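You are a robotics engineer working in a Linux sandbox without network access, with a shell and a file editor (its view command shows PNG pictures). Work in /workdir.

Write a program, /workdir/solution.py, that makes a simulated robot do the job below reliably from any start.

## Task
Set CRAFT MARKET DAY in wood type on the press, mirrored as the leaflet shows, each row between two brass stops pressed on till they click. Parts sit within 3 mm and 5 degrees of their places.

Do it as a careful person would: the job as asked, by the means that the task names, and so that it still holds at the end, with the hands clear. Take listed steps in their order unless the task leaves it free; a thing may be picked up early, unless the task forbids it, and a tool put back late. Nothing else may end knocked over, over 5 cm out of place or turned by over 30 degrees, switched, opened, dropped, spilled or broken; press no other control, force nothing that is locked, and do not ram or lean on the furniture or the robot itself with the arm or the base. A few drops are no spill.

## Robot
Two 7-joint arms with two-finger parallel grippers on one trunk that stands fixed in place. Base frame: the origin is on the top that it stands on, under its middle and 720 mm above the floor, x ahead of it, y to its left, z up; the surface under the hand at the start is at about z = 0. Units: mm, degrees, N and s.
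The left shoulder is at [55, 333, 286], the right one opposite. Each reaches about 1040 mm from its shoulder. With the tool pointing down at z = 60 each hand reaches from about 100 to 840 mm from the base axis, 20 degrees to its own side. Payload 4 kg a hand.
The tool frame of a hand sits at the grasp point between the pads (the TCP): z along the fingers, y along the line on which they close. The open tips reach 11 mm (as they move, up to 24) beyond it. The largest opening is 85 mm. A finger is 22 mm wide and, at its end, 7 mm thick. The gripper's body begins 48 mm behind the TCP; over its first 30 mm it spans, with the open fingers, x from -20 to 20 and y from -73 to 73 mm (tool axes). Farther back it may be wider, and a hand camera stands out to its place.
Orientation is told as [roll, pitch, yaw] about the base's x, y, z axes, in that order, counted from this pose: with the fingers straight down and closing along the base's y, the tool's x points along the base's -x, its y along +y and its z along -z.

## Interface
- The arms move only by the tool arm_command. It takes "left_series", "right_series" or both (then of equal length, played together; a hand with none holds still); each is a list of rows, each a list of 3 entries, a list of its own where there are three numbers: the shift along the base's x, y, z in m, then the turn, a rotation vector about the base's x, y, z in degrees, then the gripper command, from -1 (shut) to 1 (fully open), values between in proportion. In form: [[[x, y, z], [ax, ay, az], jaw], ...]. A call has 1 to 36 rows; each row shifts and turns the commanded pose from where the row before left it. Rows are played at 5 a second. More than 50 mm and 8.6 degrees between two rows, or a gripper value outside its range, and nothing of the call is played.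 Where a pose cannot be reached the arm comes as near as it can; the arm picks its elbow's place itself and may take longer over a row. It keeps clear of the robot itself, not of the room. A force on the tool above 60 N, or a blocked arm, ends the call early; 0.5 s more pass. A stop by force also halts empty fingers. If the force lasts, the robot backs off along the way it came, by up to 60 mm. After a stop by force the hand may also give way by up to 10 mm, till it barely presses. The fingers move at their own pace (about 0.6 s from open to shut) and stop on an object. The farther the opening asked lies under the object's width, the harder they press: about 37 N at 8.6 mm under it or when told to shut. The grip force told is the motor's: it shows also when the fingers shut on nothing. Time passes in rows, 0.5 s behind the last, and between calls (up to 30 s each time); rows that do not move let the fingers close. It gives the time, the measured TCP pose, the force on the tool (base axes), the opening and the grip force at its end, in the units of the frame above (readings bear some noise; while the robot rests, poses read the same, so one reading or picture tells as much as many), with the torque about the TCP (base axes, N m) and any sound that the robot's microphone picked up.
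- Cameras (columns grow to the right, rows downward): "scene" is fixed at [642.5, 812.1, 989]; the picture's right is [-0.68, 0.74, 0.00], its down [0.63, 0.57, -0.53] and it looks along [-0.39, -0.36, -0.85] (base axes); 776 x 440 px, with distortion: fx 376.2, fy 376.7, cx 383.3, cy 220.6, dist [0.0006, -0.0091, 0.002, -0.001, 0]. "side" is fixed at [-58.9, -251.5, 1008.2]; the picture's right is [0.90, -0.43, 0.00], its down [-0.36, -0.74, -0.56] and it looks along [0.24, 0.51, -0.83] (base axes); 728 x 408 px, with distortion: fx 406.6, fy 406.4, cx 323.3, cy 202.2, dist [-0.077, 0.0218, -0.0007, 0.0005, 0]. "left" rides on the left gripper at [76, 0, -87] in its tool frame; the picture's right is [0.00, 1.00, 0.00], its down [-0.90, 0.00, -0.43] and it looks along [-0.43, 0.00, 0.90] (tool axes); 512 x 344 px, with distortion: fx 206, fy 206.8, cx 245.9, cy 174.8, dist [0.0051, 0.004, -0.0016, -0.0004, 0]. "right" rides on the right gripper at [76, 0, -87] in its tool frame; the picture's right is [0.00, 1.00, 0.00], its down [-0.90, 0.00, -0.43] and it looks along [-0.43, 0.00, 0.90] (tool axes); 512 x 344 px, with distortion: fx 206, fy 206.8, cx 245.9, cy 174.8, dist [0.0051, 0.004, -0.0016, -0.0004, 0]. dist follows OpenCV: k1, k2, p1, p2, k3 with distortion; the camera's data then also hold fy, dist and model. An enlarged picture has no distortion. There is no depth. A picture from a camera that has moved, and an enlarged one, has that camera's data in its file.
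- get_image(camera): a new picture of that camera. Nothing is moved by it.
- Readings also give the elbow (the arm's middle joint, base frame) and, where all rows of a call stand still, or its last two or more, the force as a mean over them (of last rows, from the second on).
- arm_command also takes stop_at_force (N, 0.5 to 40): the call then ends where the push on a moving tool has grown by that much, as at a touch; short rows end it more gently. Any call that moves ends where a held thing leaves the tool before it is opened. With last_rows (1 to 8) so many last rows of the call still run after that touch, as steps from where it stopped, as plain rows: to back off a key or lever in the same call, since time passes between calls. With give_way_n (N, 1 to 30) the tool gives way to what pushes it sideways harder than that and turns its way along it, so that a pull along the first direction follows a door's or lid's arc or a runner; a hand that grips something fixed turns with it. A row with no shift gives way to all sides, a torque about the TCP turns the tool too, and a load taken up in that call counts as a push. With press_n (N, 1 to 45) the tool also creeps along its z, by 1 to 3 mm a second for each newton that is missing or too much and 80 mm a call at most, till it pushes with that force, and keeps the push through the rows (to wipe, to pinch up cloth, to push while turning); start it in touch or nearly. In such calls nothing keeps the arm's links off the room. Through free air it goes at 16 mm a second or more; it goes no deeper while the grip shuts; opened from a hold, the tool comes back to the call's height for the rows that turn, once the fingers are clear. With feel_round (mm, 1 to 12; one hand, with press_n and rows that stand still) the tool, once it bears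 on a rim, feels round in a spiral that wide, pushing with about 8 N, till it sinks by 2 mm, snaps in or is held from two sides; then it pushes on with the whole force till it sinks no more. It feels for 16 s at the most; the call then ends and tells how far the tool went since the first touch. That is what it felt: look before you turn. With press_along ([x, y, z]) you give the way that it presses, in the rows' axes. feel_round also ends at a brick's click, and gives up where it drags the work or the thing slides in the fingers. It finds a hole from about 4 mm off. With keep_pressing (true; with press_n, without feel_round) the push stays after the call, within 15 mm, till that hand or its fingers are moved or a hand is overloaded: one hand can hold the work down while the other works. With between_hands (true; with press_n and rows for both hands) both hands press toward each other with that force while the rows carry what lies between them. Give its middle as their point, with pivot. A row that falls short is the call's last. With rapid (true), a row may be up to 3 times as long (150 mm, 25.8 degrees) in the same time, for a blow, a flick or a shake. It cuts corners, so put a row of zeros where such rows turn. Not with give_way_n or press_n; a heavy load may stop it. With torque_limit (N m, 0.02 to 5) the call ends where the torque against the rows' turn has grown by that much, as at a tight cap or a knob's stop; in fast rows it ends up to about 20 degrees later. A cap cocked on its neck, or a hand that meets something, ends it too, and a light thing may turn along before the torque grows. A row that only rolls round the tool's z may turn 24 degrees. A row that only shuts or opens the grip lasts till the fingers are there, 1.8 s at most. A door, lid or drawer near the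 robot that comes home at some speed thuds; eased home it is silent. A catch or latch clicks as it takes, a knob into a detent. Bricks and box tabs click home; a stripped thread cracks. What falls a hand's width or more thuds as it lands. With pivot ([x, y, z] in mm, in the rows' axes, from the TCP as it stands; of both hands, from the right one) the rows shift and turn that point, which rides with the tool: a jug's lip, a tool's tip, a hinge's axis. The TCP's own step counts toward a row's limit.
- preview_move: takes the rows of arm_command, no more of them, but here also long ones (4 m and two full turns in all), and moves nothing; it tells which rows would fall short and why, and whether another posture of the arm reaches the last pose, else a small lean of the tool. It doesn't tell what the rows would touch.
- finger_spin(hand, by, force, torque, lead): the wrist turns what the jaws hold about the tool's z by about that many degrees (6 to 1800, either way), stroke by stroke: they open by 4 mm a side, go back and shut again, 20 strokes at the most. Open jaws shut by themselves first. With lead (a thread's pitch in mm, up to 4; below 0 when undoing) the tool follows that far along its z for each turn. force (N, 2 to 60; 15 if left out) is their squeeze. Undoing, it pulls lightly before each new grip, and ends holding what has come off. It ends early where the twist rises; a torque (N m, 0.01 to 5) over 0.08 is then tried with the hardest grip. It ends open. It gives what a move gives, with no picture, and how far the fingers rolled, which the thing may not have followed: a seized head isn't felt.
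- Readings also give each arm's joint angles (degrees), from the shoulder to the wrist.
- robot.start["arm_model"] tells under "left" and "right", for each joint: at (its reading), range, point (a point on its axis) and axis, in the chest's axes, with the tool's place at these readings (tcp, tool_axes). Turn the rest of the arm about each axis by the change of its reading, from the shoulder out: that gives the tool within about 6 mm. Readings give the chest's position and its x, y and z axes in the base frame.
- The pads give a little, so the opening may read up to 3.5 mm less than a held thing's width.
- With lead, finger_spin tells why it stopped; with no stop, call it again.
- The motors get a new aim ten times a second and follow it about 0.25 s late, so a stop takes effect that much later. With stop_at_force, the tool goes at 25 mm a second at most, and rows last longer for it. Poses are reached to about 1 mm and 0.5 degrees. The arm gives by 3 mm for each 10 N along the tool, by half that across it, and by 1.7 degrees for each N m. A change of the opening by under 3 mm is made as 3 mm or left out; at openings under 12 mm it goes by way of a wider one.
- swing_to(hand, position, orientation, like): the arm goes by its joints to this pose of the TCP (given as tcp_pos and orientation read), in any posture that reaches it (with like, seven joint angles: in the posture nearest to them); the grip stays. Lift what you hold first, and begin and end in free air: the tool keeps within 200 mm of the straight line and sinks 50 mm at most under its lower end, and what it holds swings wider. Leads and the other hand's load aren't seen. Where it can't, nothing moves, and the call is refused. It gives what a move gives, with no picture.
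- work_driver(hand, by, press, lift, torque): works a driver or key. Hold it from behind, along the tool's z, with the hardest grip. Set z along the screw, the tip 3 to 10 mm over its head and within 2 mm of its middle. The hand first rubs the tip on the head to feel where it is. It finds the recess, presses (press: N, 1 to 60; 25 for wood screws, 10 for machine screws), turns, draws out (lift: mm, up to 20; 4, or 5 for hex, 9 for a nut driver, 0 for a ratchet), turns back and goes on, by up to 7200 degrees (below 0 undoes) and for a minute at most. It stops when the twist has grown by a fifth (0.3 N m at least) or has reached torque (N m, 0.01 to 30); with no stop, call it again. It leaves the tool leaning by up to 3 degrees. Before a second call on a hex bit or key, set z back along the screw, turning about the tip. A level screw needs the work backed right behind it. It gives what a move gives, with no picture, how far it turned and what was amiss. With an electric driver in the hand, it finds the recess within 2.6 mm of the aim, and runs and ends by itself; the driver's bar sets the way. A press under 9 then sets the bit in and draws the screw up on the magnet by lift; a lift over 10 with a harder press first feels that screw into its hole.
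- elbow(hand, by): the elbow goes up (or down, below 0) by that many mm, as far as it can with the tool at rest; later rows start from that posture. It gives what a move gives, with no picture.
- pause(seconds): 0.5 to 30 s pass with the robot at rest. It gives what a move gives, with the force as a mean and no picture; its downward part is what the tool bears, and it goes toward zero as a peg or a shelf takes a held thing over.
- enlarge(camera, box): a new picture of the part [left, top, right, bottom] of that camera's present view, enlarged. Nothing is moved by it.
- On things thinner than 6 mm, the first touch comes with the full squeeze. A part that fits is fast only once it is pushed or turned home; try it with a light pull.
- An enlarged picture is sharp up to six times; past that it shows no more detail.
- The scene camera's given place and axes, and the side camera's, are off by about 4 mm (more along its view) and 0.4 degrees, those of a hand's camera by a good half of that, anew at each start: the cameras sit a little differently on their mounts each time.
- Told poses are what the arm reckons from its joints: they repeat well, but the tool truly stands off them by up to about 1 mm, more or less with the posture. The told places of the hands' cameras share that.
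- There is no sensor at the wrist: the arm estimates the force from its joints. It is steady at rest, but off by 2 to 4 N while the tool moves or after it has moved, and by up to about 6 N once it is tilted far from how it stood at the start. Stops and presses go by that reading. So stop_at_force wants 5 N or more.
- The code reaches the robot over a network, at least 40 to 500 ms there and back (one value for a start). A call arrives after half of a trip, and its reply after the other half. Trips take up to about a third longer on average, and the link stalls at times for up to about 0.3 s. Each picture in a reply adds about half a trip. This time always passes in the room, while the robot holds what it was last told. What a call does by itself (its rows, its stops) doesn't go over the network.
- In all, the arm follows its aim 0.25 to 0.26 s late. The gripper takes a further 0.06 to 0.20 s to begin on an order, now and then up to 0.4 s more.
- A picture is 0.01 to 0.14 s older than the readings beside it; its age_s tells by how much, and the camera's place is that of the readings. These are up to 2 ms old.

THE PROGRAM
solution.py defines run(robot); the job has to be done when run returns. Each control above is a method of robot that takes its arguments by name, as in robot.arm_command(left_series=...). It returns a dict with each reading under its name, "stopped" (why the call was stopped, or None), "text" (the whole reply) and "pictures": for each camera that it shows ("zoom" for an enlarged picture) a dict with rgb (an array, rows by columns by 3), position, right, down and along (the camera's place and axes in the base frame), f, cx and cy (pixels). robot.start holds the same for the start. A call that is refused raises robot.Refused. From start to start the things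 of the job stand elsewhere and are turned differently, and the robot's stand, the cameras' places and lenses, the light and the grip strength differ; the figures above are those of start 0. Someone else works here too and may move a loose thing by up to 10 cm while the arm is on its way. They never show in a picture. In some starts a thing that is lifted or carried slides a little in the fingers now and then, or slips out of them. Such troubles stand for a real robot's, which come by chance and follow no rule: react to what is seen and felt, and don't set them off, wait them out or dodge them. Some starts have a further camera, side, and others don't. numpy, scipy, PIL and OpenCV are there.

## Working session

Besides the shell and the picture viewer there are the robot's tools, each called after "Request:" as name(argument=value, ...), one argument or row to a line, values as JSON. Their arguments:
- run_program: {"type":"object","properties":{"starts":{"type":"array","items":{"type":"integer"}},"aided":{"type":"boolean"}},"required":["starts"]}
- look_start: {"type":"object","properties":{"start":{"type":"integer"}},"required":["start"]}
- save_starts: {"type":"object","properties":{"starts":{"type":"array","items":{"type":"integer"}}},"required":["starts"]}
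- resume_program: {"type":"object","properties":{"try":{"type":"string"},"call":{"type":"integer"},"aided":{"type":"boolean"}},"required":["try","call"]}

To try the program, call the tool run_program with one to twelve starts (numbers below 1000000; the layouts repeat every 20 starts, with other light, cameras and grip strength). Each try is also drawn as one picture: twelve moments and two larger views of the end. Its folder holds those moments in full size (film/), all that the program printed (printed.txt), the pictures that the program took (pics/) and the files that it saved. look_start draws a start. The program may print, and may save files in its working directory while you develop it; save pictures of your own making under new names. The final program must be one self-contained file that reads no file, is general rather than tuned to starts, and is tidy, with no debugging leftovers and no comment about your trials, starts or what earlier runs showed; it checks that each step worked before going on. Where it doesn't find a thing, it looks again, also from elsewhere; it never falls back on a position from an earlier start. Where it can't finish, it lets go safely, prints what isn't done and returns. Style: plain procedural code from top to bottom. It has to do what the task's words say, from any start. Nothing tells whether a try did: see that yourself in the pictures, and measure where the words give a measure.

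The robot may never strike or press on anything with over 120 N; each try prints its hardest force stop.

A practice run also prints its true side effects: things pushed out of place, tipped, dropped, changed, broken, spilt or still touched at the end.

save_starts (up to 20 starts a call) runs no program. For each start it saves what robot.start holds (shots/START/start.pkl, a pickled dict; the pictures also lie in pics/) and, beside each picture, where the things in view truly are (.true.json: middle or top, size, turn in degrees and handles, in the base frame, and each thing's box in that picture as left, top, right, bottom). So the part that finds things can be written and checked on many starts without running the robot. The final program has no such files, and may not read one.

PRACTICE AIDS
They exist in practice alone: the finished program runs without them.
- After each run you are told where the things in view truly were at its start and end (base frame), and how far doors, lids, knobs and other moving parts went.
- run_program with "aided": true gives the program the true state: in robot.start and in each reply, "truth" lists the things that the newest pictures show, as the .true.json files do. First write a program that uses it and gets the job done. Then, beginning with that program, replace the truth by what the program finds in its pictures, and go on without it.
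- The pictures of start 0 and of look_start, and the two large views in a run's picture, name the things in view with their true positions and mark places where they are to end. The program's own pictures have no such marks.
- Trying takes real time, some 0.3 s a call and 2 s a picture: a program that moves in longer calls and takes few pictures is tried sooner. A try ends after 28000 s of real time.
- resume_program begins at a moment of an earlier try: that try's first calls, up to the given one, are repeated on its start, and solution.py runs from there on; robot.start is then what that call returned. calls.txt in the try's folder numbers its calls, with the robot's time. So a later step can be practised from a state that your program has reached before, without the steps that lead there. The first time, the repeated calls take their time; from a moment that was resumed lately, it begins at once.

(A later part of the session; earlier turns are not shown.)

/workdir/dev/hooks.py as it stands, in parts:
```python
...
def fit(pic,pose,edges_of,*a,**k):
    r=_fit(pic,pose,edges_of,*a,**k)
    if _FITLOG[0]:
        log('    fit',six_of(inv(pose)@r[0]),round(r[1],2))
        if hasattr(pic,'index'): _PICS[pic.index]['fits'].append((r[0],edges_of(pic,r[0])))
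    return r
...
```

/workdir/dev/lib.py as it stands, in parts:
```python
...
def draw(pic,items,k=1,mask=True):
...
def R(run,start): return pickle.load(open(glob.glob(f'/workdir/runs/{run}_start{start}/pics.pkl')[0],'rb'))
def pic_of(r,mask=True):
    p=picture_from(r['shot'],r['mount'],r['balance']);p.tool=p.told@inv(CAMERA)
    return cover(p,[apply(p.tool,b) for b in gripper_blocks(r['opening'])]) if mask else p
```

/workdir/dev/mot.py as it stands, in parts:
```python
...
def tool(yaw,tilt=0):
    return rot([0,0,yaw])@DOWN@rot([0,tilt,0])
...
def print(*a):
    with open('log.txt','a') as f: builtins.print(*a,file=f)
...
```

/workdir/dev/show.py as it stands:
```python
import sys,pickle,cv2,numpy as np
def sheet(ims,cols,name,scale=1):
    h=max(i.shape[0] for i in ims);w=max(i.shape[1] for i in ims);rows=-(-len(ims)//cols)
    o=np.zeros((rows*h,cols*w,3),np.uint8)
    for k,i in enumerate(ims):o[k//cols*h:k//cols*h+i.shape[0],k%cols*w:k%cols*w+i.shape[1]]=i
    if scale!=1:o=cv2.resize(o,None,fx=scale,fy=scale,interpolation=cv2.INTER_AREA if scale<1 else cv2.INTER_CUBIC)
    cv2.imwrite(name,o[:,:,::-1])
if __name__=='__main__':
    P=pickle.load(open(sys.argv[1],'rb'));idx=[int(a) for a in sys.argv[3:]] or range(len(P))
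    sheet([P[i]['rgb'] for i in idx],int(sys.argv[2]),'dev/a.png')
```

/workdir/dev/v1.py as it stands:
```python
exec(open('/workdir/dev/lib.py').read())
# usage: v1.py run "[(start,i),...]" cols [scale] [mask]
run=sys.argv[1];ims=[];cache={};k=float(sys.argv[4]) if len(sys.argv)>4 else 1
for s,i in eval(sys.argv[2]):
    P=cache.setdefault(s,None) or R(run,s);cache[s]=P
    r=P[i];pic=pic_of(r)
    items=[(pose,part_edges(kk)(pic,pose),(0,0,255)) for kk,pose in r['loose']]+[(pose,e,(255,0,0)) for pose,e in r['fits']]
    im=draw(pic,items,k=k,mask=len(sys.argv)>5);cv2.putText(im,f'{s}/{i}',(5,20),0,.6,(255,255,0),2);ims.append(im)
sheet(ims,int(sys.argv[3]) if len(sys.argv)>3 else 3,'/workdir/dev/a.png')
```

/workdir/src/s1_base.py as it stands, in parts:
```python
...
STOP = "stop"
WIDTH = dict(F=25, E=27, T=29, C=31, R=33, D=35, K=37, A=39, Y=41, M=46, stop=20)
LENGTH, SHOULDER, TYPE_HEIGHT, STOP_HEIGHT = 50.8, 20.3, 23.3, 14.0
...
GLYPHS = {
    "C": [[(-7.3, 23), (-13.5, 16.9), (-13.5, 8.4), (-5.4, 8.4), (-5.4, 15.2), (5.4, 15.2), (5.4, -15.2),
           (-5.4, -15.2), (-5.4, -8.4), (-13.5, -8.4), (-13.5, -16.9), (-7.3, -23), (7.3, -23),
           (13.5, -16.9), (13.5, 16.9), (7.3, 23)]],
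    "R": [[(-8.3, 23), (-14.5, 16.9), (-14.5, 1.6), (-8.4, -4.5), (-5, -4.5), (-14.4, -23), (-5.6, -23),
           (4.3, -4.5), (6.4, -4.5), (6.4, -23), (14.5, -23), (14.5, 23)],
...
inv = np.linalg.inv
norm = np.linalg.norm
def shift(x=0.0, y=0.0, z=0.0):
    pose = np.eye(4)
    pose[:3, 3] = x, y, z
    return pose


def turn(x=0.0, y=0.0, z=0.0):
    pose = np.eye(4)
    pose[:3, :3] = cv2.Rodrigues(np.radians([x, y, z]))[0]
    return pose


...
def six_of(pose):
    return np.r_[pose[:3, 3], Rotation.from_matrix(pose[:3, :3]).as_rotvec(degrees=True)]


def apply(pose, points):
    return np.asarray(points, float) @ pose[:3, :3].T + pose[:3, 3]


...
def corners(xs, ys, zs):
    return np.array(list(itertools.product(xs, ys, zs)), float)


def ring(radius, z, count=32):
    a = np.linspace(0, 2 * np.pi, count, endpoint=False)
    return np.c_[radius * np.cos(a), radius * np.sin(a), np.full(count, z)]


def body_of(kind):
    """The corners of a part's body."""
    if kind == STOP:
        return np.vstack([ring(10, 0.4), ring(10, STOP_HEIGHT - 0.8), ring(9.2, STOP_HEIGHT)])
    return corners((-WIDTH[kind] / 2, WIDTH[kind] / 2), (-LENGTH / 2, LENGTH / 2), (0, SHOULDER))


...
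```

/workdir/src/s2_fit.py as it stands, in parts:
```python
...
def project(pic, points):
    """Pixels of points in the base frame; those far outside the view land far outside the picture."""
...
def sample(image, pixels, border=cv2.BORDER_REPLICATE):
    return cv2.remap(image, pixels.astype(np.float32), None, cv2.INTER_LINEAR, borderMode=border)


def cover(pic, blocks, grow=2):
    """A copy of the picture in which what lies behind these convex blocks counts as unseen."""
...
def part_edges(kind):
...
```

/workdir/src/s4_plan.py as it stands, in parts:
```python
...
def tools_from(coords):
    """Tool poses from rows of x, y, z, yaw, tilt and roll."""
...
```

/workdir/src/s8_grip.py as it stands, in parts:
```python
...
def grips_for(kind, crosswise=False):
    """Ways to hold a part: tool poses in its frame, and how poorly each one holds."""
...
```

View /workdir/dev/a.png

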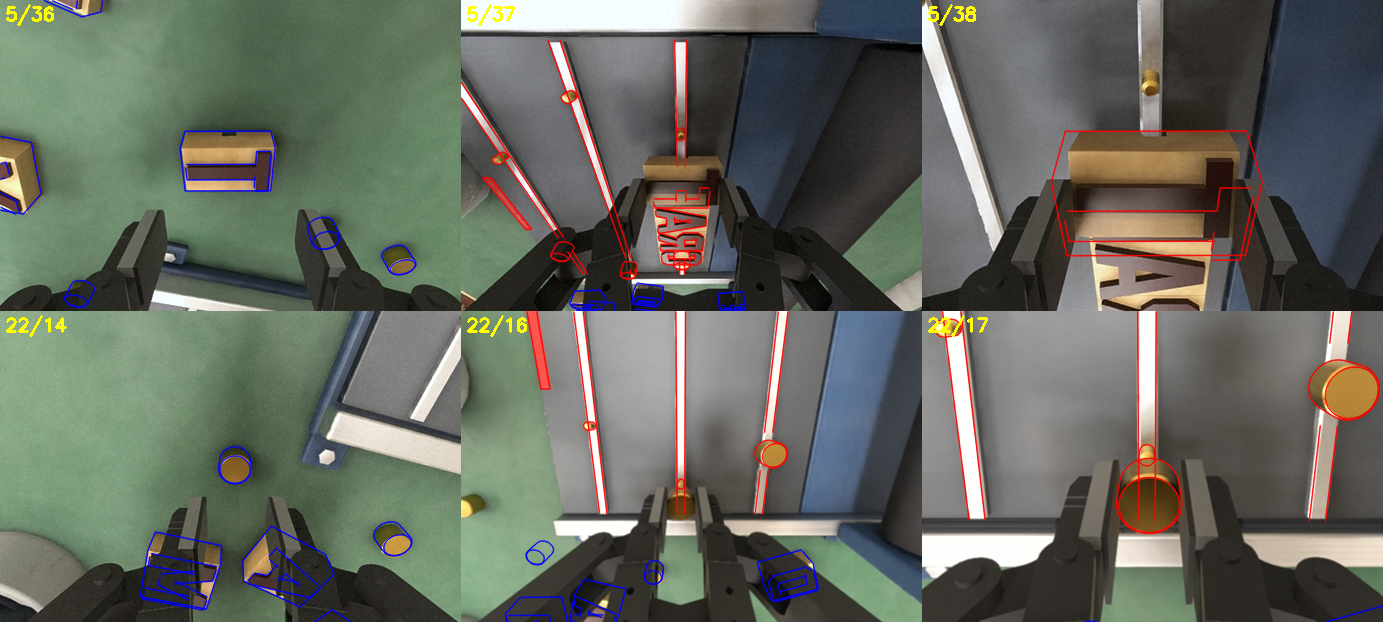

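```bash
cd /workdir; grep -h "press_n\|plan stop\|snap" runs/017_start{0,22,4,5,6}/log.txt | cut -c1-200; cat runs/017_start22/printed.txt | tail -20
```

```text
[  79.8   51 p11]  plan stop right 0.36 20 [ 0.  0. 27.  0.  0.  0.] [197.  -9.  27.  15.   0.  -0.] [90. 72. 52.  0.  0.  0.]
[ 106.6   67 p14]     play right {'press_n': 9} [0.05 0.09 0.96] [-1.4, -1.3, 8.0] 20.1 []
[ 113.9   72 p14]     play right {'press_n': 25} [-0.45 -0.91 13.86] [-3.1, -7.9, 25.8] 0.0 ['heard: snap']
[ 114.7   73 p14]  plan stop right 0.4 20 [ 0.  0. 27.  0.  0.  0.] [ 219. -148.   27.   -0.    0.   -0.] [117.   0.  52.   0.   0.   0.]
[ 132.4   86 p17]     play right {'press_n': 9} [0.03 1.21 2.04] [2.9, -1.5, 8.5] 20.1 []
[ 139.5   90 p17]     play right {'press_n': 25} [ 0.73  1.81 12.84] [0.8, -7.6, 24.5] 0.0 ['heard: snap']
[ 141.1   92 p17]  plan stop left 0.83 20 [ -5.   0.  30.   0. -20.   0.] [-216. -180.   30.   15.  -20.    0.] [ 68. -67.  54. -90. -20.   0.]
[ 166.8  112 p20]     play left {'press_n': 9} [-0.23 -0.41  2.13] [-2.1, 0.9, 7.2] 20.1 []
[ 173.9  118 p20]     play left {'press_n': 25} [-1.13 -3.11 12.03] [-0.3, -1.5, 24.8] 0.0 []
[ 176.5  120 p20]     play left {'press_n': 35} [-1.23 -3.01 11.83] [-1.2, -2.5, 33.8] 0.0 []
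[ 179.1  122 p20]     play left {'press_n': 45} [-1.03 -3.11 11.33] [0.3, -2.3, 46.3] 0.0 []
[ 179.9  123 p20] !   play left [ 68. -69.  76. -90. -20.   0.] [-2.4, -1.4, -0.5] 0.0 ['heard: snap']
[  92.7   56 p11]  plan stop left 0.37 20 [ 0.  0. 27.  0.  0.  0.] [ 209.   57.   27. -165.   -0.    0.] [90. 72. 52.  0.  0.  0.]
[ 122.1   75 p14]     play left {'press_n': 9} [-0.3   0.91  0.99] [-0.7, 0.4, 9.1] 19.6 []
[ 130.8   80 p14]     play left {'press_n': 25} [-0.    1.11 10.19] [-3.8, 1.9, 25.9] 0.0 ['heard: snap']
[ 131.9   82 p14]  plan stop right 0.38 20 [ 0.  0. 27.  0.  0.  0.] [ 205. -154.   27.   15.    0.   -0.] [117.  -0.  52.   0.   0.   0.]
[ 154.6   95 p15]  plan stop left 0.45 20 [ 3.  0. 29.  0. 10.  0.] [-209.  -57.   29.   75.   10.    0.] [119.   0.  53.   0.  10.   0.]
[ 188.6  116 p18]     play left {'press_n': 9} [0.16 0.86 0.55] [-0.9, 1.6, 8.9] 20.0 []
[ 197.1  121 p18]     play left {'press_n': 25} [-2.74  1.66 10.45] [-1.6, 1.4, 23.4] 0.0 []
[ 199.9  123 p18]     play left {'press_n': 35} [-2.84  1.66 10.35] [-2.5, 2.8, 35.2] 0.0 []
[ 202.8  126 p18]     play left {'press_n': 45} [-3.04  1.66 10.25] [-3.3, 4.0, 46.9] 0.0 []
[  94.2   55 p13]  plan stop left 0.35 20 [ 0.  0. 27.  0.  0.  0.] [ 242.  -15.   28. -135.   -0.   -0.] [90. 72. 52. -0.  0.  0.]
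[ 119.5   72 p16]     play left {'press_n': 9} [-0.19  0.78  0.94] [-0.9, 0.5, 9.2] 19.6 []
[ 126.8   76 p16]     play left {'press_n': 25} [-0.39 -0.12 11.34] [-3.8, 1.3, 24.9] 0.0 ['heard: snap']
[ 127.6   78 p16]  plan stop right 0.39 20 [ 0.  0. 27.  0.  0.  0.] [ 226. -112.   27.  -15.    0.   -0.] [117.   0.  52.  -0.   0.   0.]
[ 152.9   98 p19]     play right {'press_n': 9} [0.05 0.21 6.29] [-1.2, -3.4, 8.3] 19.6 []
[ 155.2  100 p19]     play right {'press_n': 10, 'feel_round': 3} [ 1.55 -0.1  -0.01] [-1.4, 0.7, 1.1] 19.6 ['the right tool went since the first touch: [-0.5, -1.5, -6.4', 'stopped in row 5 (right ha
[ 162.2  105 p19]     play right {'press_n': 25} [ 2.75  0.9  12.99] [-4.7, -8.9, 25.2] 0.0 []
[ 164.8  107 p19]     play right {'press_n': 35} [ 2.75  0.7  12.09] [-5.8, -14.6, 35.2] 0.0 ['heard: snap']
[ 165.6  109 p19]  plan stop right 0.63 20 [ 0.  0. 27.  0.  0.  0.] [243.  45.  27. -15.   0.   0.] [ 68. -72.  52.  -0.   0.   0.]
[ 184.9  124 p22]     play right {'press_n': 9} [-0.24 -0.26  2.15] [0.2, -4.2, 8.6] 20.0 []
[ 192.6  129 p22]     play right {'press_n': 25} [-0.13  0.24 11.75] [-1.7, -10.8, 25.0] 0.0 ['heard: snap']
[  76.5   48 p11]  plan stop left 0.38 20 [ 0.  0. 27.  0.  0.  0.] [218. 114.  27. 150.  -0.  -0.] [90. 72. 52. -0.  0.  0.]
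[ 104.3   66 p14]     play left {'press_n': 9} [ 0.11 -0.17  0.54] [1.8, -1.2, 8.0] 20.0 []
[ 111.6   71 p14]     play left {'press_n': 25} [-0.79  1.43 11.04] [-2.9, 1.0, 25.0] 0.0 ['heard: snap']
[ 112.3   72 p14]  plan stop right 0.36 20 [ 0.  0. 27.  0.  0.  0.] [232. -95.  27. -15.   0.   0.] [117.  -0.  52.  -0.   0.   0.]
[ 135.4   90 p17]     play right {'press_n': 9} [ 0.69  1.13 -0.08] [0.4, -4.6, 10.2] 19.6 []
[ 142.0   94 p17]     play right {'press_n': 25} [ 0.19  1.83 12.42] [-2.0, -7.2, 24.8] 0.0 []
[ 144.5   96 p17]     play right {'press_n': 35} [ 0.29  1.93 11.62] [-3.3, -10.6, 33.7] 0.0 ['heard: snap']
[ 145.3   98 p17]  plan stop right 0.67 20 [ 0.  0. 27.  0.  0.  0.] [208. -30.  27.  -0.  -0.  -0.] [ 68. -72.  52. -15.   0.   0.]
[ 161.0  111 p20]     play right {'press_n': 9} [-1.26 -0.35  2.05] [-0.6, -1.2, 7.8] 19.6 []
[ 168.2  116 p20]     play right {'press_n': 25} [-2.36 -0.05 12.85] [0.3, -7.3, 24.3] 0.0 []
[ 170.8  119 p20]     play right {'press_n': 35} [-2.06 -0.15 11.85] [-1.3, -13.0, 34.8] 0.0 ['heard: snap']
[  95.8   58 p13]  plan stop right 0.41 20 [ 0.  0. 27.  0.  0.  0.] [232. -66.  27. 135.  -0.  -0.] [90. 72. 52.  0.  0.  0.]
[ 125.3   80 p16]     play right {'press_n': 9} [0.23 0.14 0.21] [-0.8, -2.2, 8.7] 19.6 []
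[ 134.2   85 p16]     play right {'press_n': 25} [ 1.53 -0.46 11.31] [-6.3, 3.0, 26.8] 0.0 ['heard: snap']
[ 135.1   87 p16]  plan stop right 0.47 20 [ 3.  0. 29.  0. 10.  0.] [237.  14.  29. -15.  10.   0.] [119.   0.  53.   0.  10.  -0.]
[ 156.4  102 p19]     play right {'press_n': 9} [0.06 0.64 0.6 ] [-3.2, -0.1, 10.3] 19.6 []
[ 164.4  107 p19]     play right {'press_n': 25} [3.86 0.64 9.3 ] [-5.2, 2.1, 25.9] 0.0 ['heard: snap']
[ 165.3  109 p19]  plan stop left 0.67 20 [ 5.  0. 30.  0. 20.  0.] [-228.  -95.   30. -150.   20.   -0.] [ 63. -71.  54. 165.  20.   0.]
[ 194.6  129 p21]  plan stop left 0.66 20 [ 5.  0. 30.  0. 20.  0.] [-227.  -96.   30. -135.   20.   -0.] [ 63. -71.  54. 165.  20.   0.]
[ 224.8  148 p23]  plan stop left 0.69 20 [ 5.  0. 30.  0. 20.  0.] [-222.  -19.   30.  105.   20.   -0.] [ 63. -71.  54. 165.  20.   0.]
[ 261.3  171 p26]     play left {'press_n': 9} [-0.34  0.25  0.98] [-0.8, 5.4, 8.3] 19.6 []
[ 269.6  177 p26]     play left {'press_n': 25} [ 0.56  0.15 11.28] [-3.4, 15.0, 25.2] 0.0 []
[ 272.3  179 p26]     play left {'press_n': 35} [ 0.16  0.25 10.48] [-4.5, 20.3, 34.4] 0.0 ['heard: snap']
[ 730.4  488 p86]  plan stop left 0.57 20 [ 4.  0. 27.  0.  0.  0.] [-220.  -95.   28.  -30.   -0.    0.] [-94.  72.  52. 180.   0.   0.]
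[ 756.0  505 p89]     play left {'press_n': 9} [-0.15  0.15  0.47] [-2.3, 4.5, 8.5] 19.9 []
[ 763.8  510 p89]     play left {'press_n': 25} [-0.25  0.25  9.87] [-3.0, 6.8, 24.9] 0.0 ['heard: snap']
[ 764.7  511 p89]  plan stop left 1.33 20 [ 4.  0. 27.  0.  0.  0.] [-235.   98.   27.  -15.   -0.    0.] [-121.    0.   52.  180.    0.    0.]
[ 790.9  528 p92]     play left {'press_n': 9} [-0.1   0.55  1.86] [-0.3, 3.6, 8.8] 19.9 []
[ 799.2  533 p92]     play left {'press_n': 25} [-1.2   0.25 10.56] [-1.8, 5.7, 24.5] 0.0 ['heard: snap']
[ 800.2  534 p92]  plan stop left 4.15 20 [14.  0. 30.  0. 50.  0.] [ 203. -162.   30.  150.   50.    0.] [-83. -72.  55. 180.  50.   0.]
[ 826.9  554 p95]     play left {'press_n': 9} [-0.34 -0.29  8.96] [0.1, 1.7, 9.7] 19.6 []
[ 829.4  556 p95]     play left {'press_n': 10, 'feel_round': 3} [-1.54 -0.29  2.66] [0.5, -0.8, 1.3] 19.6 ['the left tool went since the first touch: [0.1, 1.4, -6.2]', 'stopped in row 5 (left hand):
[ 838.9  561 p95]     play left {'press_n': 25} [ 8.96 -0.2   8.76] [-0.6, 9.8, 25.8] 0.0 ['heard: snap']
Not done: the right stop of MARKET does not click
```

View /workdir/runs/017_start22/film.png

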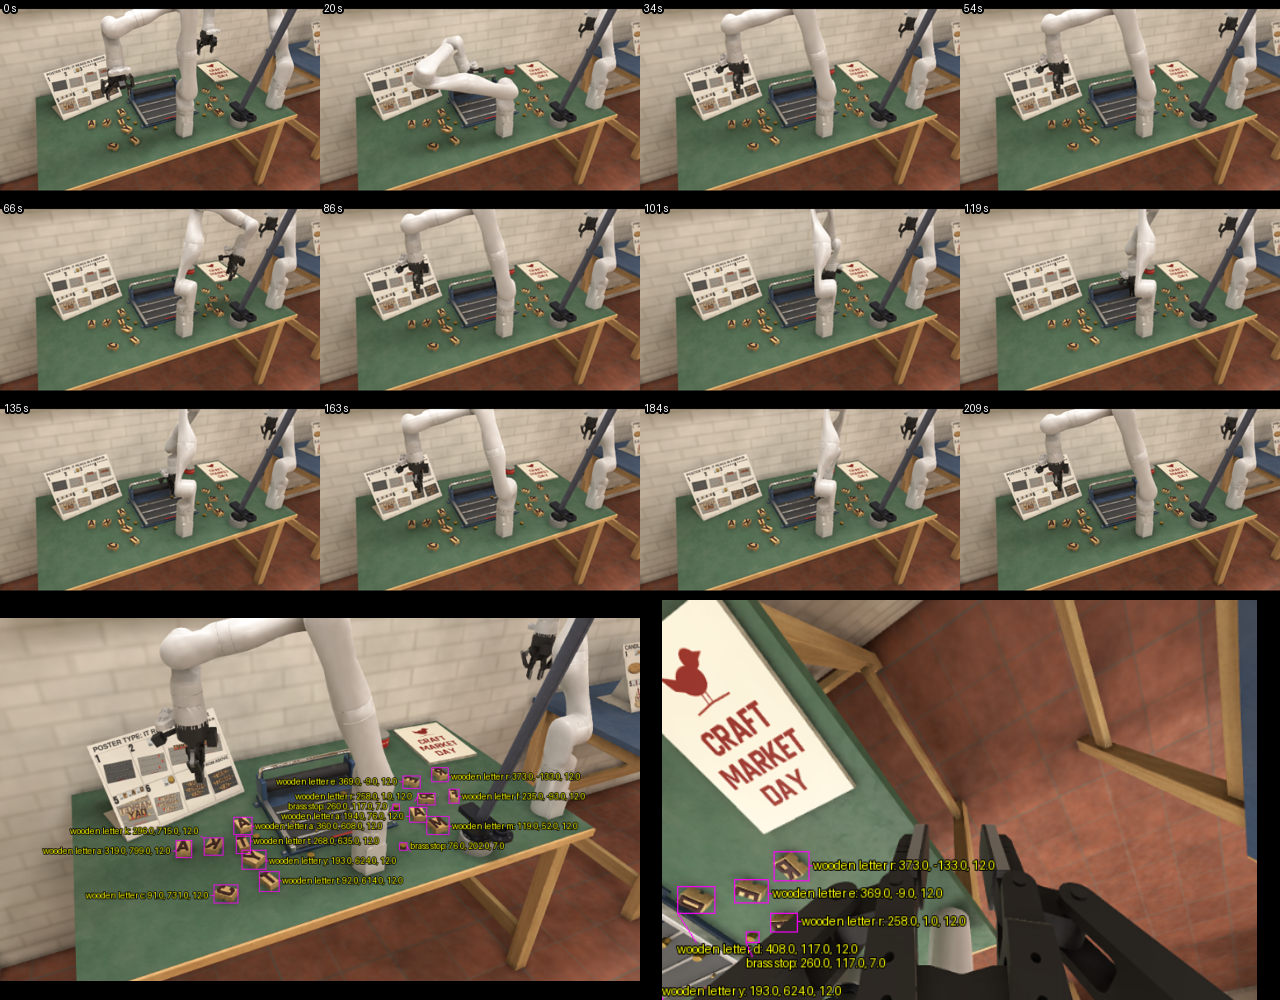

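```bash
cd /workdir; cat > dev/h1.py <<'E'
exec(open('/workdir/dev/lib.py').read())
# colour statistics
def feats(c):
    m=c.mean(-1)+15
    return (c[...,0]-c[...,1])/m,((c[...,0]+c[...,1])/2-c[...,2])/m,m-15
for s in (0,4,5,6,22):
    P=R('017',s);acc={}
    for r in P[11:]:
        pic=pic_of(r)
        for kind,pose in r['loose']+r['placed']:
            if norm(pose[:3,3]-pic.pose[:3,3])>260: continue
            if kind==STOP: sets={'stop top':ring(5,14,8)}
            else:
                g=np.zeros((300,300),np.uint8);cv2.fillPoly(g,[np.int32(np.array(o)*5+150) for o in GLYPHS[kind]],1)
                gi=np.argwhere(cv2.erode(g,np.ones((19,19))))[::150][:,::-1];w=WIDTH[kind]/2
                sets={'glyph':np.c_[(gi-150)/5,np.full(len(gi),23.3)]}
                eye=apply(inv(pose),pic.pose[:3,3])
                if abs(eye[0])>70 and pose[2,3]<10: sets['side']=corners((np.sign(eye[0])*w,),(-15,0,15),(10,))
                if abs(eye[1])>80: sets['end']=corners((-5,5),(np.sign(eye[1])*25.4,),(10,))
            for k,p in sets.items():
                px=project(pic,apply(pose,p))[None];ok=sample(pic.free,px,cv2.BORDER_CONSTANT)[0]>0
                acc.setdefault(k,[]).append(sample(pic.rgb,px)[0][ok])
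        for k,p in dict(bed=corners((-140,140),(-36,36),(20,)),rail=corners((-158,158),(-50,50),(28,)),bar=corners((-140,140),(-72,0,72),(24,))).items():
            px=project(pic,apply(r['press'],p))[None];ok=sample(pic.free,px,cv2.BORDER_CONSTANT)[0]>0
            acc.setdefault(k,[]).append(sample(pic.rgb,px)[0][ok])
    print(s)
    for k,v in sorted(acc.items()):
        v=np.vstack(v);print('  ',k.ljust(9),len(v),*[np.percentile(f,(10,50,90)) for f in feats(v)])
E
python3 dev/h1.py
```

```text
0
   bar       18 [0.01 0.03 0.36] [0.02 0.05 0.72] [ 56.77 178.78 233.99]
   bed       7 [-0.    0.    0.03] [-0.    0.    0.06] [ 90.34 106.5  157.62]
   end       4 [0.15 0.18 0.21] [0.42 0.43 0.44] [ 81.19  96.08 110.57]
   glyph     149 [0.35 0.43 0.48] [0.27 0.29 0.31] [33.89 58.95 63.88]
   rail      6 [0.01 0.03 0.05] [0.01 0.05 0.08] [155.71 194.38 217.75]
   side      4 [0.18 0.21 0.23] [0.45 0.47 0.49] [67.42 76.05 83.96]
   stop top  60 [0.16 0.35 0.38] [0.56 0.72 0.75] [ 55.82  81.5  188.5 ]
4
   bar       68 [-0.01  0.    0.1 ] [-0.05  0.01  0.23] [ 97.42 246.5  255.11]
   bed       65 [-0.    0.01  0.05] [-0.    0.02  0.11] [ 63.55 128.66 176.08]
   end       37 [0.19 0.23 0.27] [0.43 0.46 0.49] [ 71.96  83.5  123.93]
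   glyph     10978 [0.12 0.32 0.46] [0.1  0.24 0.33] [ 64.98  82.12 155.18]
   rail      36 [-0.01  0.    0.05] [-0.05 -0.01  0.08] [220.29 249.48 254.87]
   side      55 [0.18 0.22 0.25] [0.43 0.49 0.52] [ 86.5  109.19 156.26]
   stop top  388 [-0.01  0.2   0.31] [-0.03  0.54  0.72] [109.98 174.84 252.49]
5
   bar       36 [-0.04 -0.    0.11] [-0.03  0.01  0.23] [162.5  243.44 253.78]
   bed       24 [-0.01 -0.    0.01] [-0.03 -0.01  0.01] [ 98.66 126.96 144.23]
   end       10 [0.16 0.18 0.2 ] [0.39 0.42 0.49] [ 87.92 118.65 167.77]
   glyph     3393 [0.1  0.21 0.36] [0.07 0.16 0.3 ] [ 58.27  98.71 156.81]
   rail      17 [-0.04 -0.02  0.03] [-0.04 -0.02  0.05] [196.27 245.28 254.82]
   side      27 [0.15 0.21 0.24] [0.41 0.46 0.52] [ 75.81 101.01 152.15]
   stop top  186 [0.03 0.22 0.34] [0.17 0.6  0.72] [ 80.55 140.06 206.42]
6
   bar       95 [0.03 0.05 0.12] [0.02 0.07 0.2 ] [ 84.5  197.96 253.21]
   bed       75 [-0.    0.01  0.03] [-0.01  0.    0.05] [ 60.93 100.   125.89]
   end       98 [0.2  0.27 0.29] [0.4  0.44 0.46] [65.39 73.13 89.54]
   glyph     17491 [0.15 0.36 0.48] [0.11 0.25 0.32] [ 46.02  70.91 112.35]
   rail      48 [0.03 0.05 0.06] [0.02 0.05 0.09] [120.03 218.97 249.81]
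   side      54 [0.2  0.21 0.24] [0.42 0.46 0.48] [ 73.4   93.11 116.84]
   stop top  547 [0.05 0.28 0.34] [0.22 0.67 0.72] [ 80.09 120.99 212.34]
22
   bar       11 [-0.01  0.04  0.34] [0.01 0.07 0.72] [ 59.03 218.36 254.07]
   bed       2 [0.01 0.01 0.01] [0.01 0.02 0.02] [120.72 123.96 127.19]
   end       4 [0.24 0.24 0.26] [0.47 0.49 0.5 ] [ 94.17 113.03 131.38]
   glyph     202 [0.24 0.41 0.45] [0.18 0.32 0.39] [ 52.27  66.29 100.65]
   rail      4 [-0.01  0.02  0.04] [0.02 0.05 0.08] [204.3  232.63 253.62]
   side      3 [0.23 0.23 0.24] [0.49 0.5  0.51] [ 91.68 134.64 136.7 ]
   stop top  64 [-0.01  0.32  0.38] [0.28 0.73 0.76] [ 89.34 134.8  232.04]
```

```bash
cd /workdir; cat > src/s3b_any.py <<'E'
# ---------------------------------------------------------------- finding a part that lies anyhow

def middle_of(kind):
    return shift(z=(STOP_HEIGHT if kind == STOP else TYPE_HEIGHT - 1) / 2)


@functools.lru_cache(maxsize=None)
def skin_of(kind):
    """Points all over a part, their normals times their area, and their tone: 1 if light, -1 if dark."""
    if kind == STOP:
        wall = np.vstack([ring(10, z, 18) for z in (1.75, 5.25, 8.75, 12.25)])
        disc = np.vstack([ring(radius, 0, count) for radius, count in ((1.7, 4), (5, 12), (8.3, 20))])
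        points = np.vstack([wall, disc, disc + (0, 0, STOP_HEIGHT)])
        normals = np.vstack([1.22 * wall * (1, 1, 0), 0 * disc + (0, 0, -8.7), 0 * disc + (0, 0, 8.7)])
        return points, normals, np.where(norm(points, axis=1) < 3, -1.0, 1.0)
    size = np.array([WIDTH[kind], LENGTH, TYPE_HEIGHT - 1])
    counts = np.round(size / 3.7).astype(int)
    points, normals = [], []
    for axis, side in itertools.product(range(3), (-1, 1)):
        grid = [(np.arange(n) + 0.5) / n - 0.5 if k != axis else (side / 2,) for k, n in enumerate(counts)]
        points.append(apply(middle_of(kind), corners(*grid) * size))
        normals.append(np.tile(side * np.eye(3)[axis] * size.prod() / size[axis] / len(points[-1]), (len(points[-1]), 1)))
    points, normals = np.vstack(points), np.vstack(normals)
    inked = [normal[2] > 0 and sum(cv2.pointPolygonTest(np.float32(outline), (x, y), False) > 0 for outline in GLYPHS[kind]) == 1
             for (x, y, _), normal in zip(points, normals)]
    return points, normals, np.where(inked, -1.0, 1.0)


def colour_votes(pic, known):
    """For each pixel: whether it shows some part beside the known blocks, and whether that is light or dark."""
    red, green, blue = cv2.split(cv2.GaussianBlur(pic.rgb, (0, 0), 1.2))
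    light = (red + green + blue) / 3 + 15
    redness, yellowness = (red - green) / light, ((red + green) / 2 - blue) / light
    warm = np.tanh(20 * np.minimum(redness + yellowness / 4 - 0.13, 0.65 - redness)) * pic.free
    tone = np.tanh(12 * (yellowness - redness - 0.1)) * np.maximum(warm, 0)
    return cv2.merge([np.where(cover(pic, known, 1).free, warm, np.minimum(warm, 0)), tone])


def likeness(views, kind, poses):
    """For each pose: the area over which the pictures (each with its votes) look like the part, less where they don't."""
    points, normals, tones_wanted = skin_of(kind)
    total = 0
    for pic, votes in views:
        local = inv(pic.pose) @ poses
        axes = local[:, :3, :3].transpose(0, 2, 1)
        places = points @ axes + local[:, None, :3, 3]
        depth = np.maximum(places[..., 2], 1)
        area = np.maximum(-(places * (normals @ axes)).sum(-1), 0) / depth ** 3 * np.median(local[:, 2, 3]) ** 2
        found = sample(votes, places[..., :2] / depth[..., None] * pic.focal + pic.centre, cv2.BORDER_CONSTANT)
        total = total + (area * (found[..., 0] + 0.6 * tones_wanted * found[..., 1])).sum(1)
    return total / len(views)


def likeliest(views, kind, poses, spread):
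    """Improves guesses of a part's pose by trial, dropping the poorer ones; gives the best and its likeness."""
    chance, middle = np.random.default_rng(0), middle_of(kind)
    for scale in 0.78 ** np.arange(9):
        count = max(700 // len(poses), 10)
        changes = chance.normal(size=(len(poses), count, 6)) * spread * scale
        changes[:, 0] = 0
        moves = np.tile(np.eye(4), (len(poses), count, 1, 1))
        moves[..., :3, :3] = Rotation.from_rotvec(changes[..., 3:].reshape(-1, 3), degrees=True).as_matrix().reshape(-1, count, 3, 3)
        moves[..., :3, 3] = changes[..., :3]
        tries = (poses @ middle)[:, None] @ moves @ inv(middle)
        scores = likeness(views, kind, tries.reshape(-1, 4, 4)).reshape(-1, count)
        order = np.argsort(-scores.max(1))[:max(len(poses) * 3 // 5, 2)]
        poses = tries[order, scores.argmax(1)[order]]
    return poses[0], scores.max()


E
cat > dev/h2.py <<'E'
exec(open('/workdir/dev/lib.py').read())
P=R('017',5);ims=[]
for i,kind in ((38,'T'),(40,'T'),(34,'F'),(30,'A'),(16,STOP)):
    r=P[i];pic=pic_of(r)
    g=grips_for(kind)[0]
    prior=P[i]['fits'][0][0]
    known=[apply(p,body_of(k)) for k,p in r['placed']]
    if i in(38,40): prior=pic.tool@inv(tools_from([-2,0,26,0,-10,0])[0])
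    t=time.time();v=colour_votes(pic,known)
    seeds=np.array([prior@shift(x,0,z)@turn(y=a) for x in(-6,0,6) for z in(0,-7,-14) for a in(-20,0,20)])
    pose,s=likeliest([(pic,v)],kind,seeds,(3,0,3,0,8,0))
    spread = (1.5, 1.5, 1, 1, 1, 0.01) if kind == STOP else (2, 1, 2, 0.5, 3, 0.5)
    p2,sh=fit(pic,pose,part_edges(kind),spread,[(0,3,1),(1,2,1),(2,4,1),(4,4,2)])
    print(i,six_of(inv(prior)@pose),s,six_of(inv(prior)@p2),sh,time.time()-t)
    ims.append(draw(pic,[(pose,part_edges(kind)(pic,pose),(0,0,255)),(p2,part_edges(kind)(pic,p2),(255,0,0))],mask=False))
    if i==38: ims.append(np.uint8(np.dstack([v[...,0],v[...,1],v[...,1]*0])*120+128))
sheet(ims,3,'/workdir/dev/a.png')
E
python3 dev/h2.py
```

```text
38 [ -6.58   0.     0.02  -0.   -21.45   0.  ] 1362.696779565555 [  3.78   0.62 -13.77   0.25 -17.5   -0.15] 0.9444444444444444 0.20200276374816895
40 [  2.21  -0.   -13.32  -0.   -14.56   0.  ] 1673.8709765918172 [  3.93   0.64 -14.04   0.23 -17.37  -0.18] 0.9444444444444444 0.19231867790222168
34 [ 2.02 -0.    9.93 -0.    6.05 -0.  ] 2371.5551170923914 [ 0.05  0.02  0.21  0.07  0.06 -0.02] 0.9588235294117647 0.17448163032531738
30 [-0.77  0.    2.5  -0.   -0.85  0.  ] 2771.6069940400275 [-0.   -0.02  0.02 -0.05 -0.   -0.01] 0.8738738738738738 0.23743128776550293
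16 [ -6.05   0.    12.94  -0.   -22.55   0.  ] 632.5876150720574 [ -6.93  -0.16  12.37   0.06 -22.68   0.01] 0.5675675675675675 0.0597536563873291
```

View /workdir/dev/a.png

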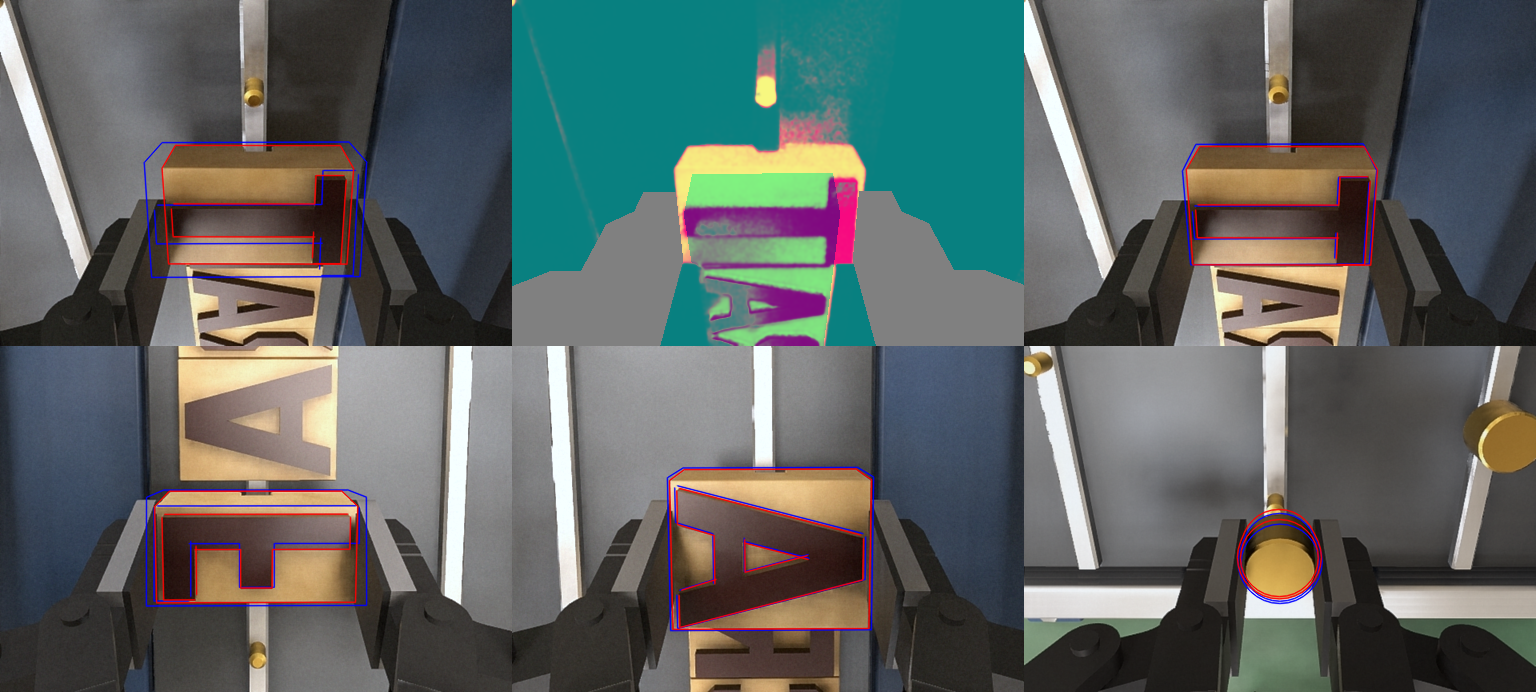

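```bash
cd /workdir; cat > dev/h3.py <<'E'
exec(open('/workdir/dev/lib.py').read())
rng=np.random.default_rng(0)
def find_held(pic,kind,expected):
    spread = (1.5, 1.5, 1.5, 0.5, 3, 0.01) if kind == STOP else (2, 1, 2, 0.5, 3, 0.5)
    search = [(0, 6, 1), (1, 1, 1), (2, 4, 1), (4, 8, 4)]
    out=[]
    for x,z,a in itertools.product((0,-6,6),(0,-7) if kind==STOP else (0,-7,-14),(0,-18,18)):
        g=expected@shift(x,0,z)@middle_of(kind)@turn(y=a)@inv(middle_of(kind))
        out.append(fit(pic,g,part_edges(kind),spread,search))
    return out
for s in (4,5,6,0,22):
    P=R('017',s)
    for i,r in enumerate(P):
        if len(r['fits'])==2 and i and len(P[i-1]['fits'])==1 and r['opening']<52:
            pic=pic_of(r);pose,e=r['fits'][0]
            kind=STOP if r['opening']<25 else [k for k in GLYPHS if abs(abs(e[:,0]).max()-WIDTH[k]/2)<.01][0]
            if kind!=STOP and i%3: continue
            off=shift(rng.uniform(-5,5),0,rng.uniform(0,7 if kind==STOP else 14))@turn(y=rng.uniform(-20,20))
            t=time.time();out=find_held(pic,kind,pose@off);t=time.time()-t
            err=[six_of(inv(pose)@p) for p,_ in out];good=[norm(e[:3])<2.5 and abs(e[4])<6 for e in err]
            b=np.argmax([sh for _,sh in out])
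            print(s,i,kind,err[b],round(out[b][1],2),sum(good),'best wrong',round(max([sh for (p,sh),g in zip(out,good) if not g],default=0),2),round(t,1))
E
python3 dev/h3.py
```

```text
4 15 stop [ 0.8  -0.   -1.1   0.01 -0.27  0.  ] 0.96 5 best wrong 0.91 0.2
4 18 stop [-0.7   0.07  1.41  0.02 -0.69  0.  ] 0.68 2 best wrong 0.6 0.2
4 21 stop [-0.26  0.01  1.45 -0.02 -5.9   0.  ] 0.8 4 best wrong 0.78 0.2
4 24 C [-0.15  0.01  0.26  0.06 -0.07  0.02] 0.69 10 best wrong 0.54 0.4
4 33 A [-0.   -0.03 -0.04 -0.15 -0.09  0.1 ] 0.9 14 best wrong 0.5 0.4
4 45 M [-0.07 -0.02 -0.04 -0.06  0.04  0.07] 0.64 13 best wrong 0.39 0.4
4 54 R [ 0.09  0.02 -0.31  0.23  0.11  0.13] 0.68 15 best wrong 0.47 0.4
4 66 T [ 0.11 -0.05  0.15 -0.01 -0.08  0.03] 0.96 20 best wrong 0.59 0.3
5 13 stop [ 0.92 -0.03 -0.4   0.04 -5.58  0.  ] 0.91 4 best wrong 0.76 0.2
5 16 stop [-0.61 -0.14  1.61  0.03 -4.88 -0.  ] 0.86 3 best wrong 0.86 0.2
5 19 stop [-0.78 -0.01  1.35 -0.03 -0.16  0.  ] 0.93 4 best wrong 0.89 0.2
5 30 A [ 0.06 -0.02 -0.04 -0.04 -0.17  0.03] 0.88 22 best wrong 0.66 0.4
6 15 stop [ 0.16 -0.04  0.58  0.   -5.72  0.  ] 0.95 2 best wrong 0.91 0.2
6 18 stop [-0.21  0.01  1.23 -0.09 -1.79 -0.01] 0.93 7 best wrong 0.79 0.2
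6 25 stop [-0.09  0.01  0.59 -0.02 -0.4  -0.  ] 0.96 5 best wrong 0.9 0.2
6 36 A [ 0.   -0.01 -0.01 -0.06  0.   -0.  ] 0.79 22 best wrong 0.42 0.4
6 48 M [-0.01  0.    0.01  0.    0.04  0.01] 0.77 14 best wrong 0.39 0.4
6 60 K [ 0.03 -0.01  0.1  -0.04  0.07  0.03] 0.95 16 best wrong 0.34 0.4
6 72 D [ 0.49 -0.04 -0.15 -0.06 -1.47  0.01] 0.92 24 best wrong 0.27 0.4
6 78 A [ 0.54 -0.05 -0.07 -0.02 -1.67  0.08] 0.91 19 best wrong 0.38 0.4
6 84 Y [ 0.    0.06 -0.08  0.27 -0.16 -0.08] 0.9 17 best wrong 0.57 0.3
6 88 stop [-0.25 -0.    0.28  0.    0.37 -0.  ] 1.0 5 best wrong 0.96 0.2
6 91 stop [-0.79  0.03  0.57  0.04  1.63 -0.  ] 0.96 4 best wrong 0.91 0.1
6 94 stop [-2.13  0.06 -2.14 -0.01  6.79  0.  ] 0.98 3 best wrong 0.98 0.2
0 13 stop [-0.66  0.03  0.45  0.03  1.68 -0.01] 0.92 5 best wrong 0.88 0.2
0 16 stop [-0.86 -0.22  0.4  -0.03  3.18  0.01] 0.94 5 best wrong 0.77 0.2
0 19 stop [ 0.27 -0.01 -0.18  0.02 -0.09 -0.  ] 1.0 9 best wrong 0.98 0.2
22 13 stop [ 0.2  -0.01 -0.5  -0.02  0.72  0.  ] 0.93 3 best wrong 0.93 0.1
22 17 stop [-0.41  0.    1.09 -0.02 -0.35 -0.  ] 0.9 5 best wrong 0.81 0.1
```

```bash
cd /workdir; sed -n '/STEP the right stop of DAY/,/STEP the C/p' runs/017_start6/log.txt | cut -c1-220; grep -h inspect runs/017*/log.txt | cut -c18-; python3 dev/v1.py 017 "[(6,19),(6,20),(6,21),(6,22),(6,23),(6,24)]" 3 0.9
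```

```text
[ 165.3  108 p19] STEP the right stop of DAY
[ 165.3  109 p19]  plan stop left 0.67 20 [ 5.  0. 30.  0. 20.  0.] [-228.  -95.   30. -150.   20.   -0.] [ 63. -71.  54. 165.  20.   0.]
[ 173.7  113 p19]    travel right [ 384.  -83.  310. -160.    0.    0.] True [-61.  17.  13.  86.  -4.  77.   4.] 
[ 179.4  117 p19]    travel left [-228.  -95.   84. -150.   20.   -0.] True [ 82.  31.   7. 120.  12.  11. -28.] 
[ 179.4  118 p20] ! doubt stop
[ 185.8  122 p20]     elbow {'hand': 'left', 'by': 34.98477275049265} [178.9, 303.1, 688.9] [175.8, 307.0, 690.0] None
[ 187.9  123 p20]     elbow {'hand': 'left', 'by': 36.673712082418206} [200.9, 316.0, 681.7] [194.0, 329.0, 685.1] None
[ 189.2  123 p20]    travel left [-827.  175.  310.  -70.    0.    0.] True [  3.  18.  32.  86. -10.  78.  10.] 
[ 194.6  126 p20]    travel right [-278. -123.  171. -150.   20.    0.] True [  56.   22.  -32.  116.   24.   65. -162.] 
[ 194.6  128 p21]  scan [-224.  -92.   20.] True [] 18 [[514.0, 162.0]]
[ 194.6  128 p21] ! picked False 27.2 [0. 0. 0. 0. 0. 0.]
[ 194.6  129 p21]  plan stop left 0.66 20 [ 5.  0. 30.  0. 20.  0.] [-227.  -96.   30. -135.   20.   -0.] [ 63. -71.  54. 165.  20.   0.]
[ 203.5  133 p21]    travel right [ 384.  -83.  310. -160.    0.    0.] True [-78.  17. -10.  86.   3.  77.  -2.] 
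[ 209.1  137 p21]    travel left [-227.  -96.   84. -135.   20.   -0.] True [ 89.  32.  11. 117.  23.  16. -57.] 
[ 209.1  138 p22] ! doubt stop
[ 215.6  141 p22]    travel left [-827.  175.  310.  -70.    0.    0.] True [-2. 18. 26. 86. -8. 78.  8.] 
[ 222.6  146 p22]     elbow {'hand': 'right', 'by': 70.64120987782144} [262.0, -401.1, 648.0] [194.9, -320.9, 684.0] None
[ 224.8  146 p22]    travel right [-207.  -32.  171.   75.   20.    0.] True [  6.  19. -27. 119.  -7.  58. 136.] 
[ 224.8  147 p23]  scan [-223.  -93.   20.] True ['stop'] 17 [[514.0, 162.0]]
[ 224.8  147 p23] ! picked False 27.2 [0. 0. 0. 0. 0. 0.]
[ 224.8  148 p23]  plan stop left 0.69 20 [ 5.  0. 30.  0. 20.  0.] [-222.  -19.   30.  105.   20.   -0.] [ 63. -71.  54. 165.  20.   0.]
[ 234.3  152 p23]    travel right [ 384.  -83.  310. -160.    0.    0.] True [-42.  19.  40.  87. -12.  79.  12.] 
[ 242.3  157 p23]     elbow {'hand': 'left', 'by': 51.945222993239554} [318.1, 145.9, 562.9] [269.1, 116.0, 581.9] None
[ 243.9  157 p23]    travel left [-222.  -19.   84.  105.   20.   -0.] True [ 47.  46. -12.  87. -13.  55. 117.] 
[ 247.7  160 p24]     play left {'stop_at_force': 8} [ 0.43 -0.58  0.27] [0.0, 0.4, 0.0] 27.2 []
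[ 250.7  162 p24]   picked True 19.9 [-0.42 -0.07  0.32 -0.1   0.19 -0.17]
[ 253.4  164 p24]    travel left [ 63. -71.  84. 165.  20.   0.] True [ 78.  62.  13.  48. -26.  55.  43.] 0
[ 253.4  165 p26]     fit [ 0.32 -0.19  0.19 -0.08  0.07  0.  ] 0.96
[ 253.4  165 p26]     fit [ 0.32 -0.08  0.52  0.14  0.02  0.03] 0.84
[ 253.4  165 p26]     fit [-0.09 -0.35  0.33  0.   -0.02 -0.02] 0.77
[ 253.4  165 p26]   sight [ 1.83 -0.19 -0.04  0.27 -0.37  0.08] in hand [-0.7  -0.22  0.04 -0.03  0.26 -0.14]
[ 256.9  167 p26]     play left {'stop_at_force': 8} [ 2.16  0.55 11.18] [1.1, 1.2, -1.4] 19.9 []
[ 261.3  171 p26]     play left {'press_n': 9} [-0.34  0.25  0.98] [-0.8, 5.4, 8.3] 19.6 []
[ 266.9  175 p26]    travel left [ 65. -71.  72. 165.  20.   0.] True [ 78.  63.  12.  48. -25.  54.  43.] 
[ 269.6  177 p26]     play left {'press_n': 25} [ 0.56  0.15 11.28] [-3.4, 15.0, 25.2] 0.0 []
[ 272.3  179 p26]     play left {'press_n': 35} [ 0.16  0.25 10.48] [-4.5, 20.3, 34.4] 0.0 ['heard: snap']
[ 273.3  180 p26] STEP the C of CRAFT
   inspect C True [ 0.71 -0.16 -0.93 -0.08 -0.25  0.15]
   inspect R True [-0.92 -0.18 -1.31 -0.02 -0.29  0.3 ]
   inspect A True [ 1.23 -0.27 -0.94 -0.13 -0.59  0.08]
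   inspect F True [-1.29  0.03 -1.1   0.18 -0.64  0.32]
   inspect T True [ 0.06  0.26 -1.45  0.11  0.06 -0.12]
   inspect M True [ 0.5  -0.12 -0.77 -0.01  0.13 -0.01]
   inspect A True [-0.6  -0.15 -0.33 -0.36 -0.56  0.41]
   inspect R True [ 0.67 -0.1  -0.7   0.26 -0.46  0.17]
   inspect K True [ 0.45 -0.09 -0.68 -0.09 -0.06 -0.11]
   inspect E True [ 0.92  0.08 -0.89 -0.12 -0.37 -0.11]
   inspect T True [ 0.71 -0.1  -0.91 -0.06 -0.11 -0.18]
   inspect D True [ 0.48  0.39 -0.6  -0.27 -0.3   0.25]
   inspect C True [ 0.69 -0.23 -0.94 -0.06 -0.26  0.04]
   inspect R True [ 0.39 -0.16 -0.9   0.06 -0.47  0.06]
   inspect A True [ 0.49  0.07 -0.65  0.06 -0.56 -0.08]
   inspect F True [-0.11 -0.2   0.54  0.05  0.12  0.26]
   inspect C True [ 0.34 -0.17 -1.23  0.03 -0.15  0.13]
   inspect R True [ 1.04  0.08 -1.53  0.19 -0.32 -0.24]
   inspect A True [-0.25 -0.09 -1.78 -0.21 -0.15  0.09]
   inspect F True [ 0.72  0.28 -0.41  0.36 -0.23  0.58]
   inspect T True [ 0.69 -0.07 -1.75  0.06  0.17  0.14]
   inspect M True [ 0.7   0.13 -0.73  0.07 -0.01  0.13]
   inspect A True [ 0.6  -0.29 -0.69 -0.03 -0.71  0.01]
   inspect R True [ 0.98  0.08 -1.01 -0.15  0.07 -0.23]
   inspect K True [ 0.95 -0.27 -0.23 -0.16 -0.18 -0.24]
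   inspect E True [ 0.15  0.41 -0.74 -0.08  0.01  0.07]
   inspect T True [ 0.38 -0.01 -0.83 -0.06 -0.43 -0.25]
   inspect D True [-0.13 -0.04 -0.06  0.15  0.49 -0.15]
   inspect A True [ 0.28  0.21  0.81 -0.09  0.11 -0.12]
   inspect Y True [-0.2   0.28  0.31  0.01 -0.09 -0.01]
```

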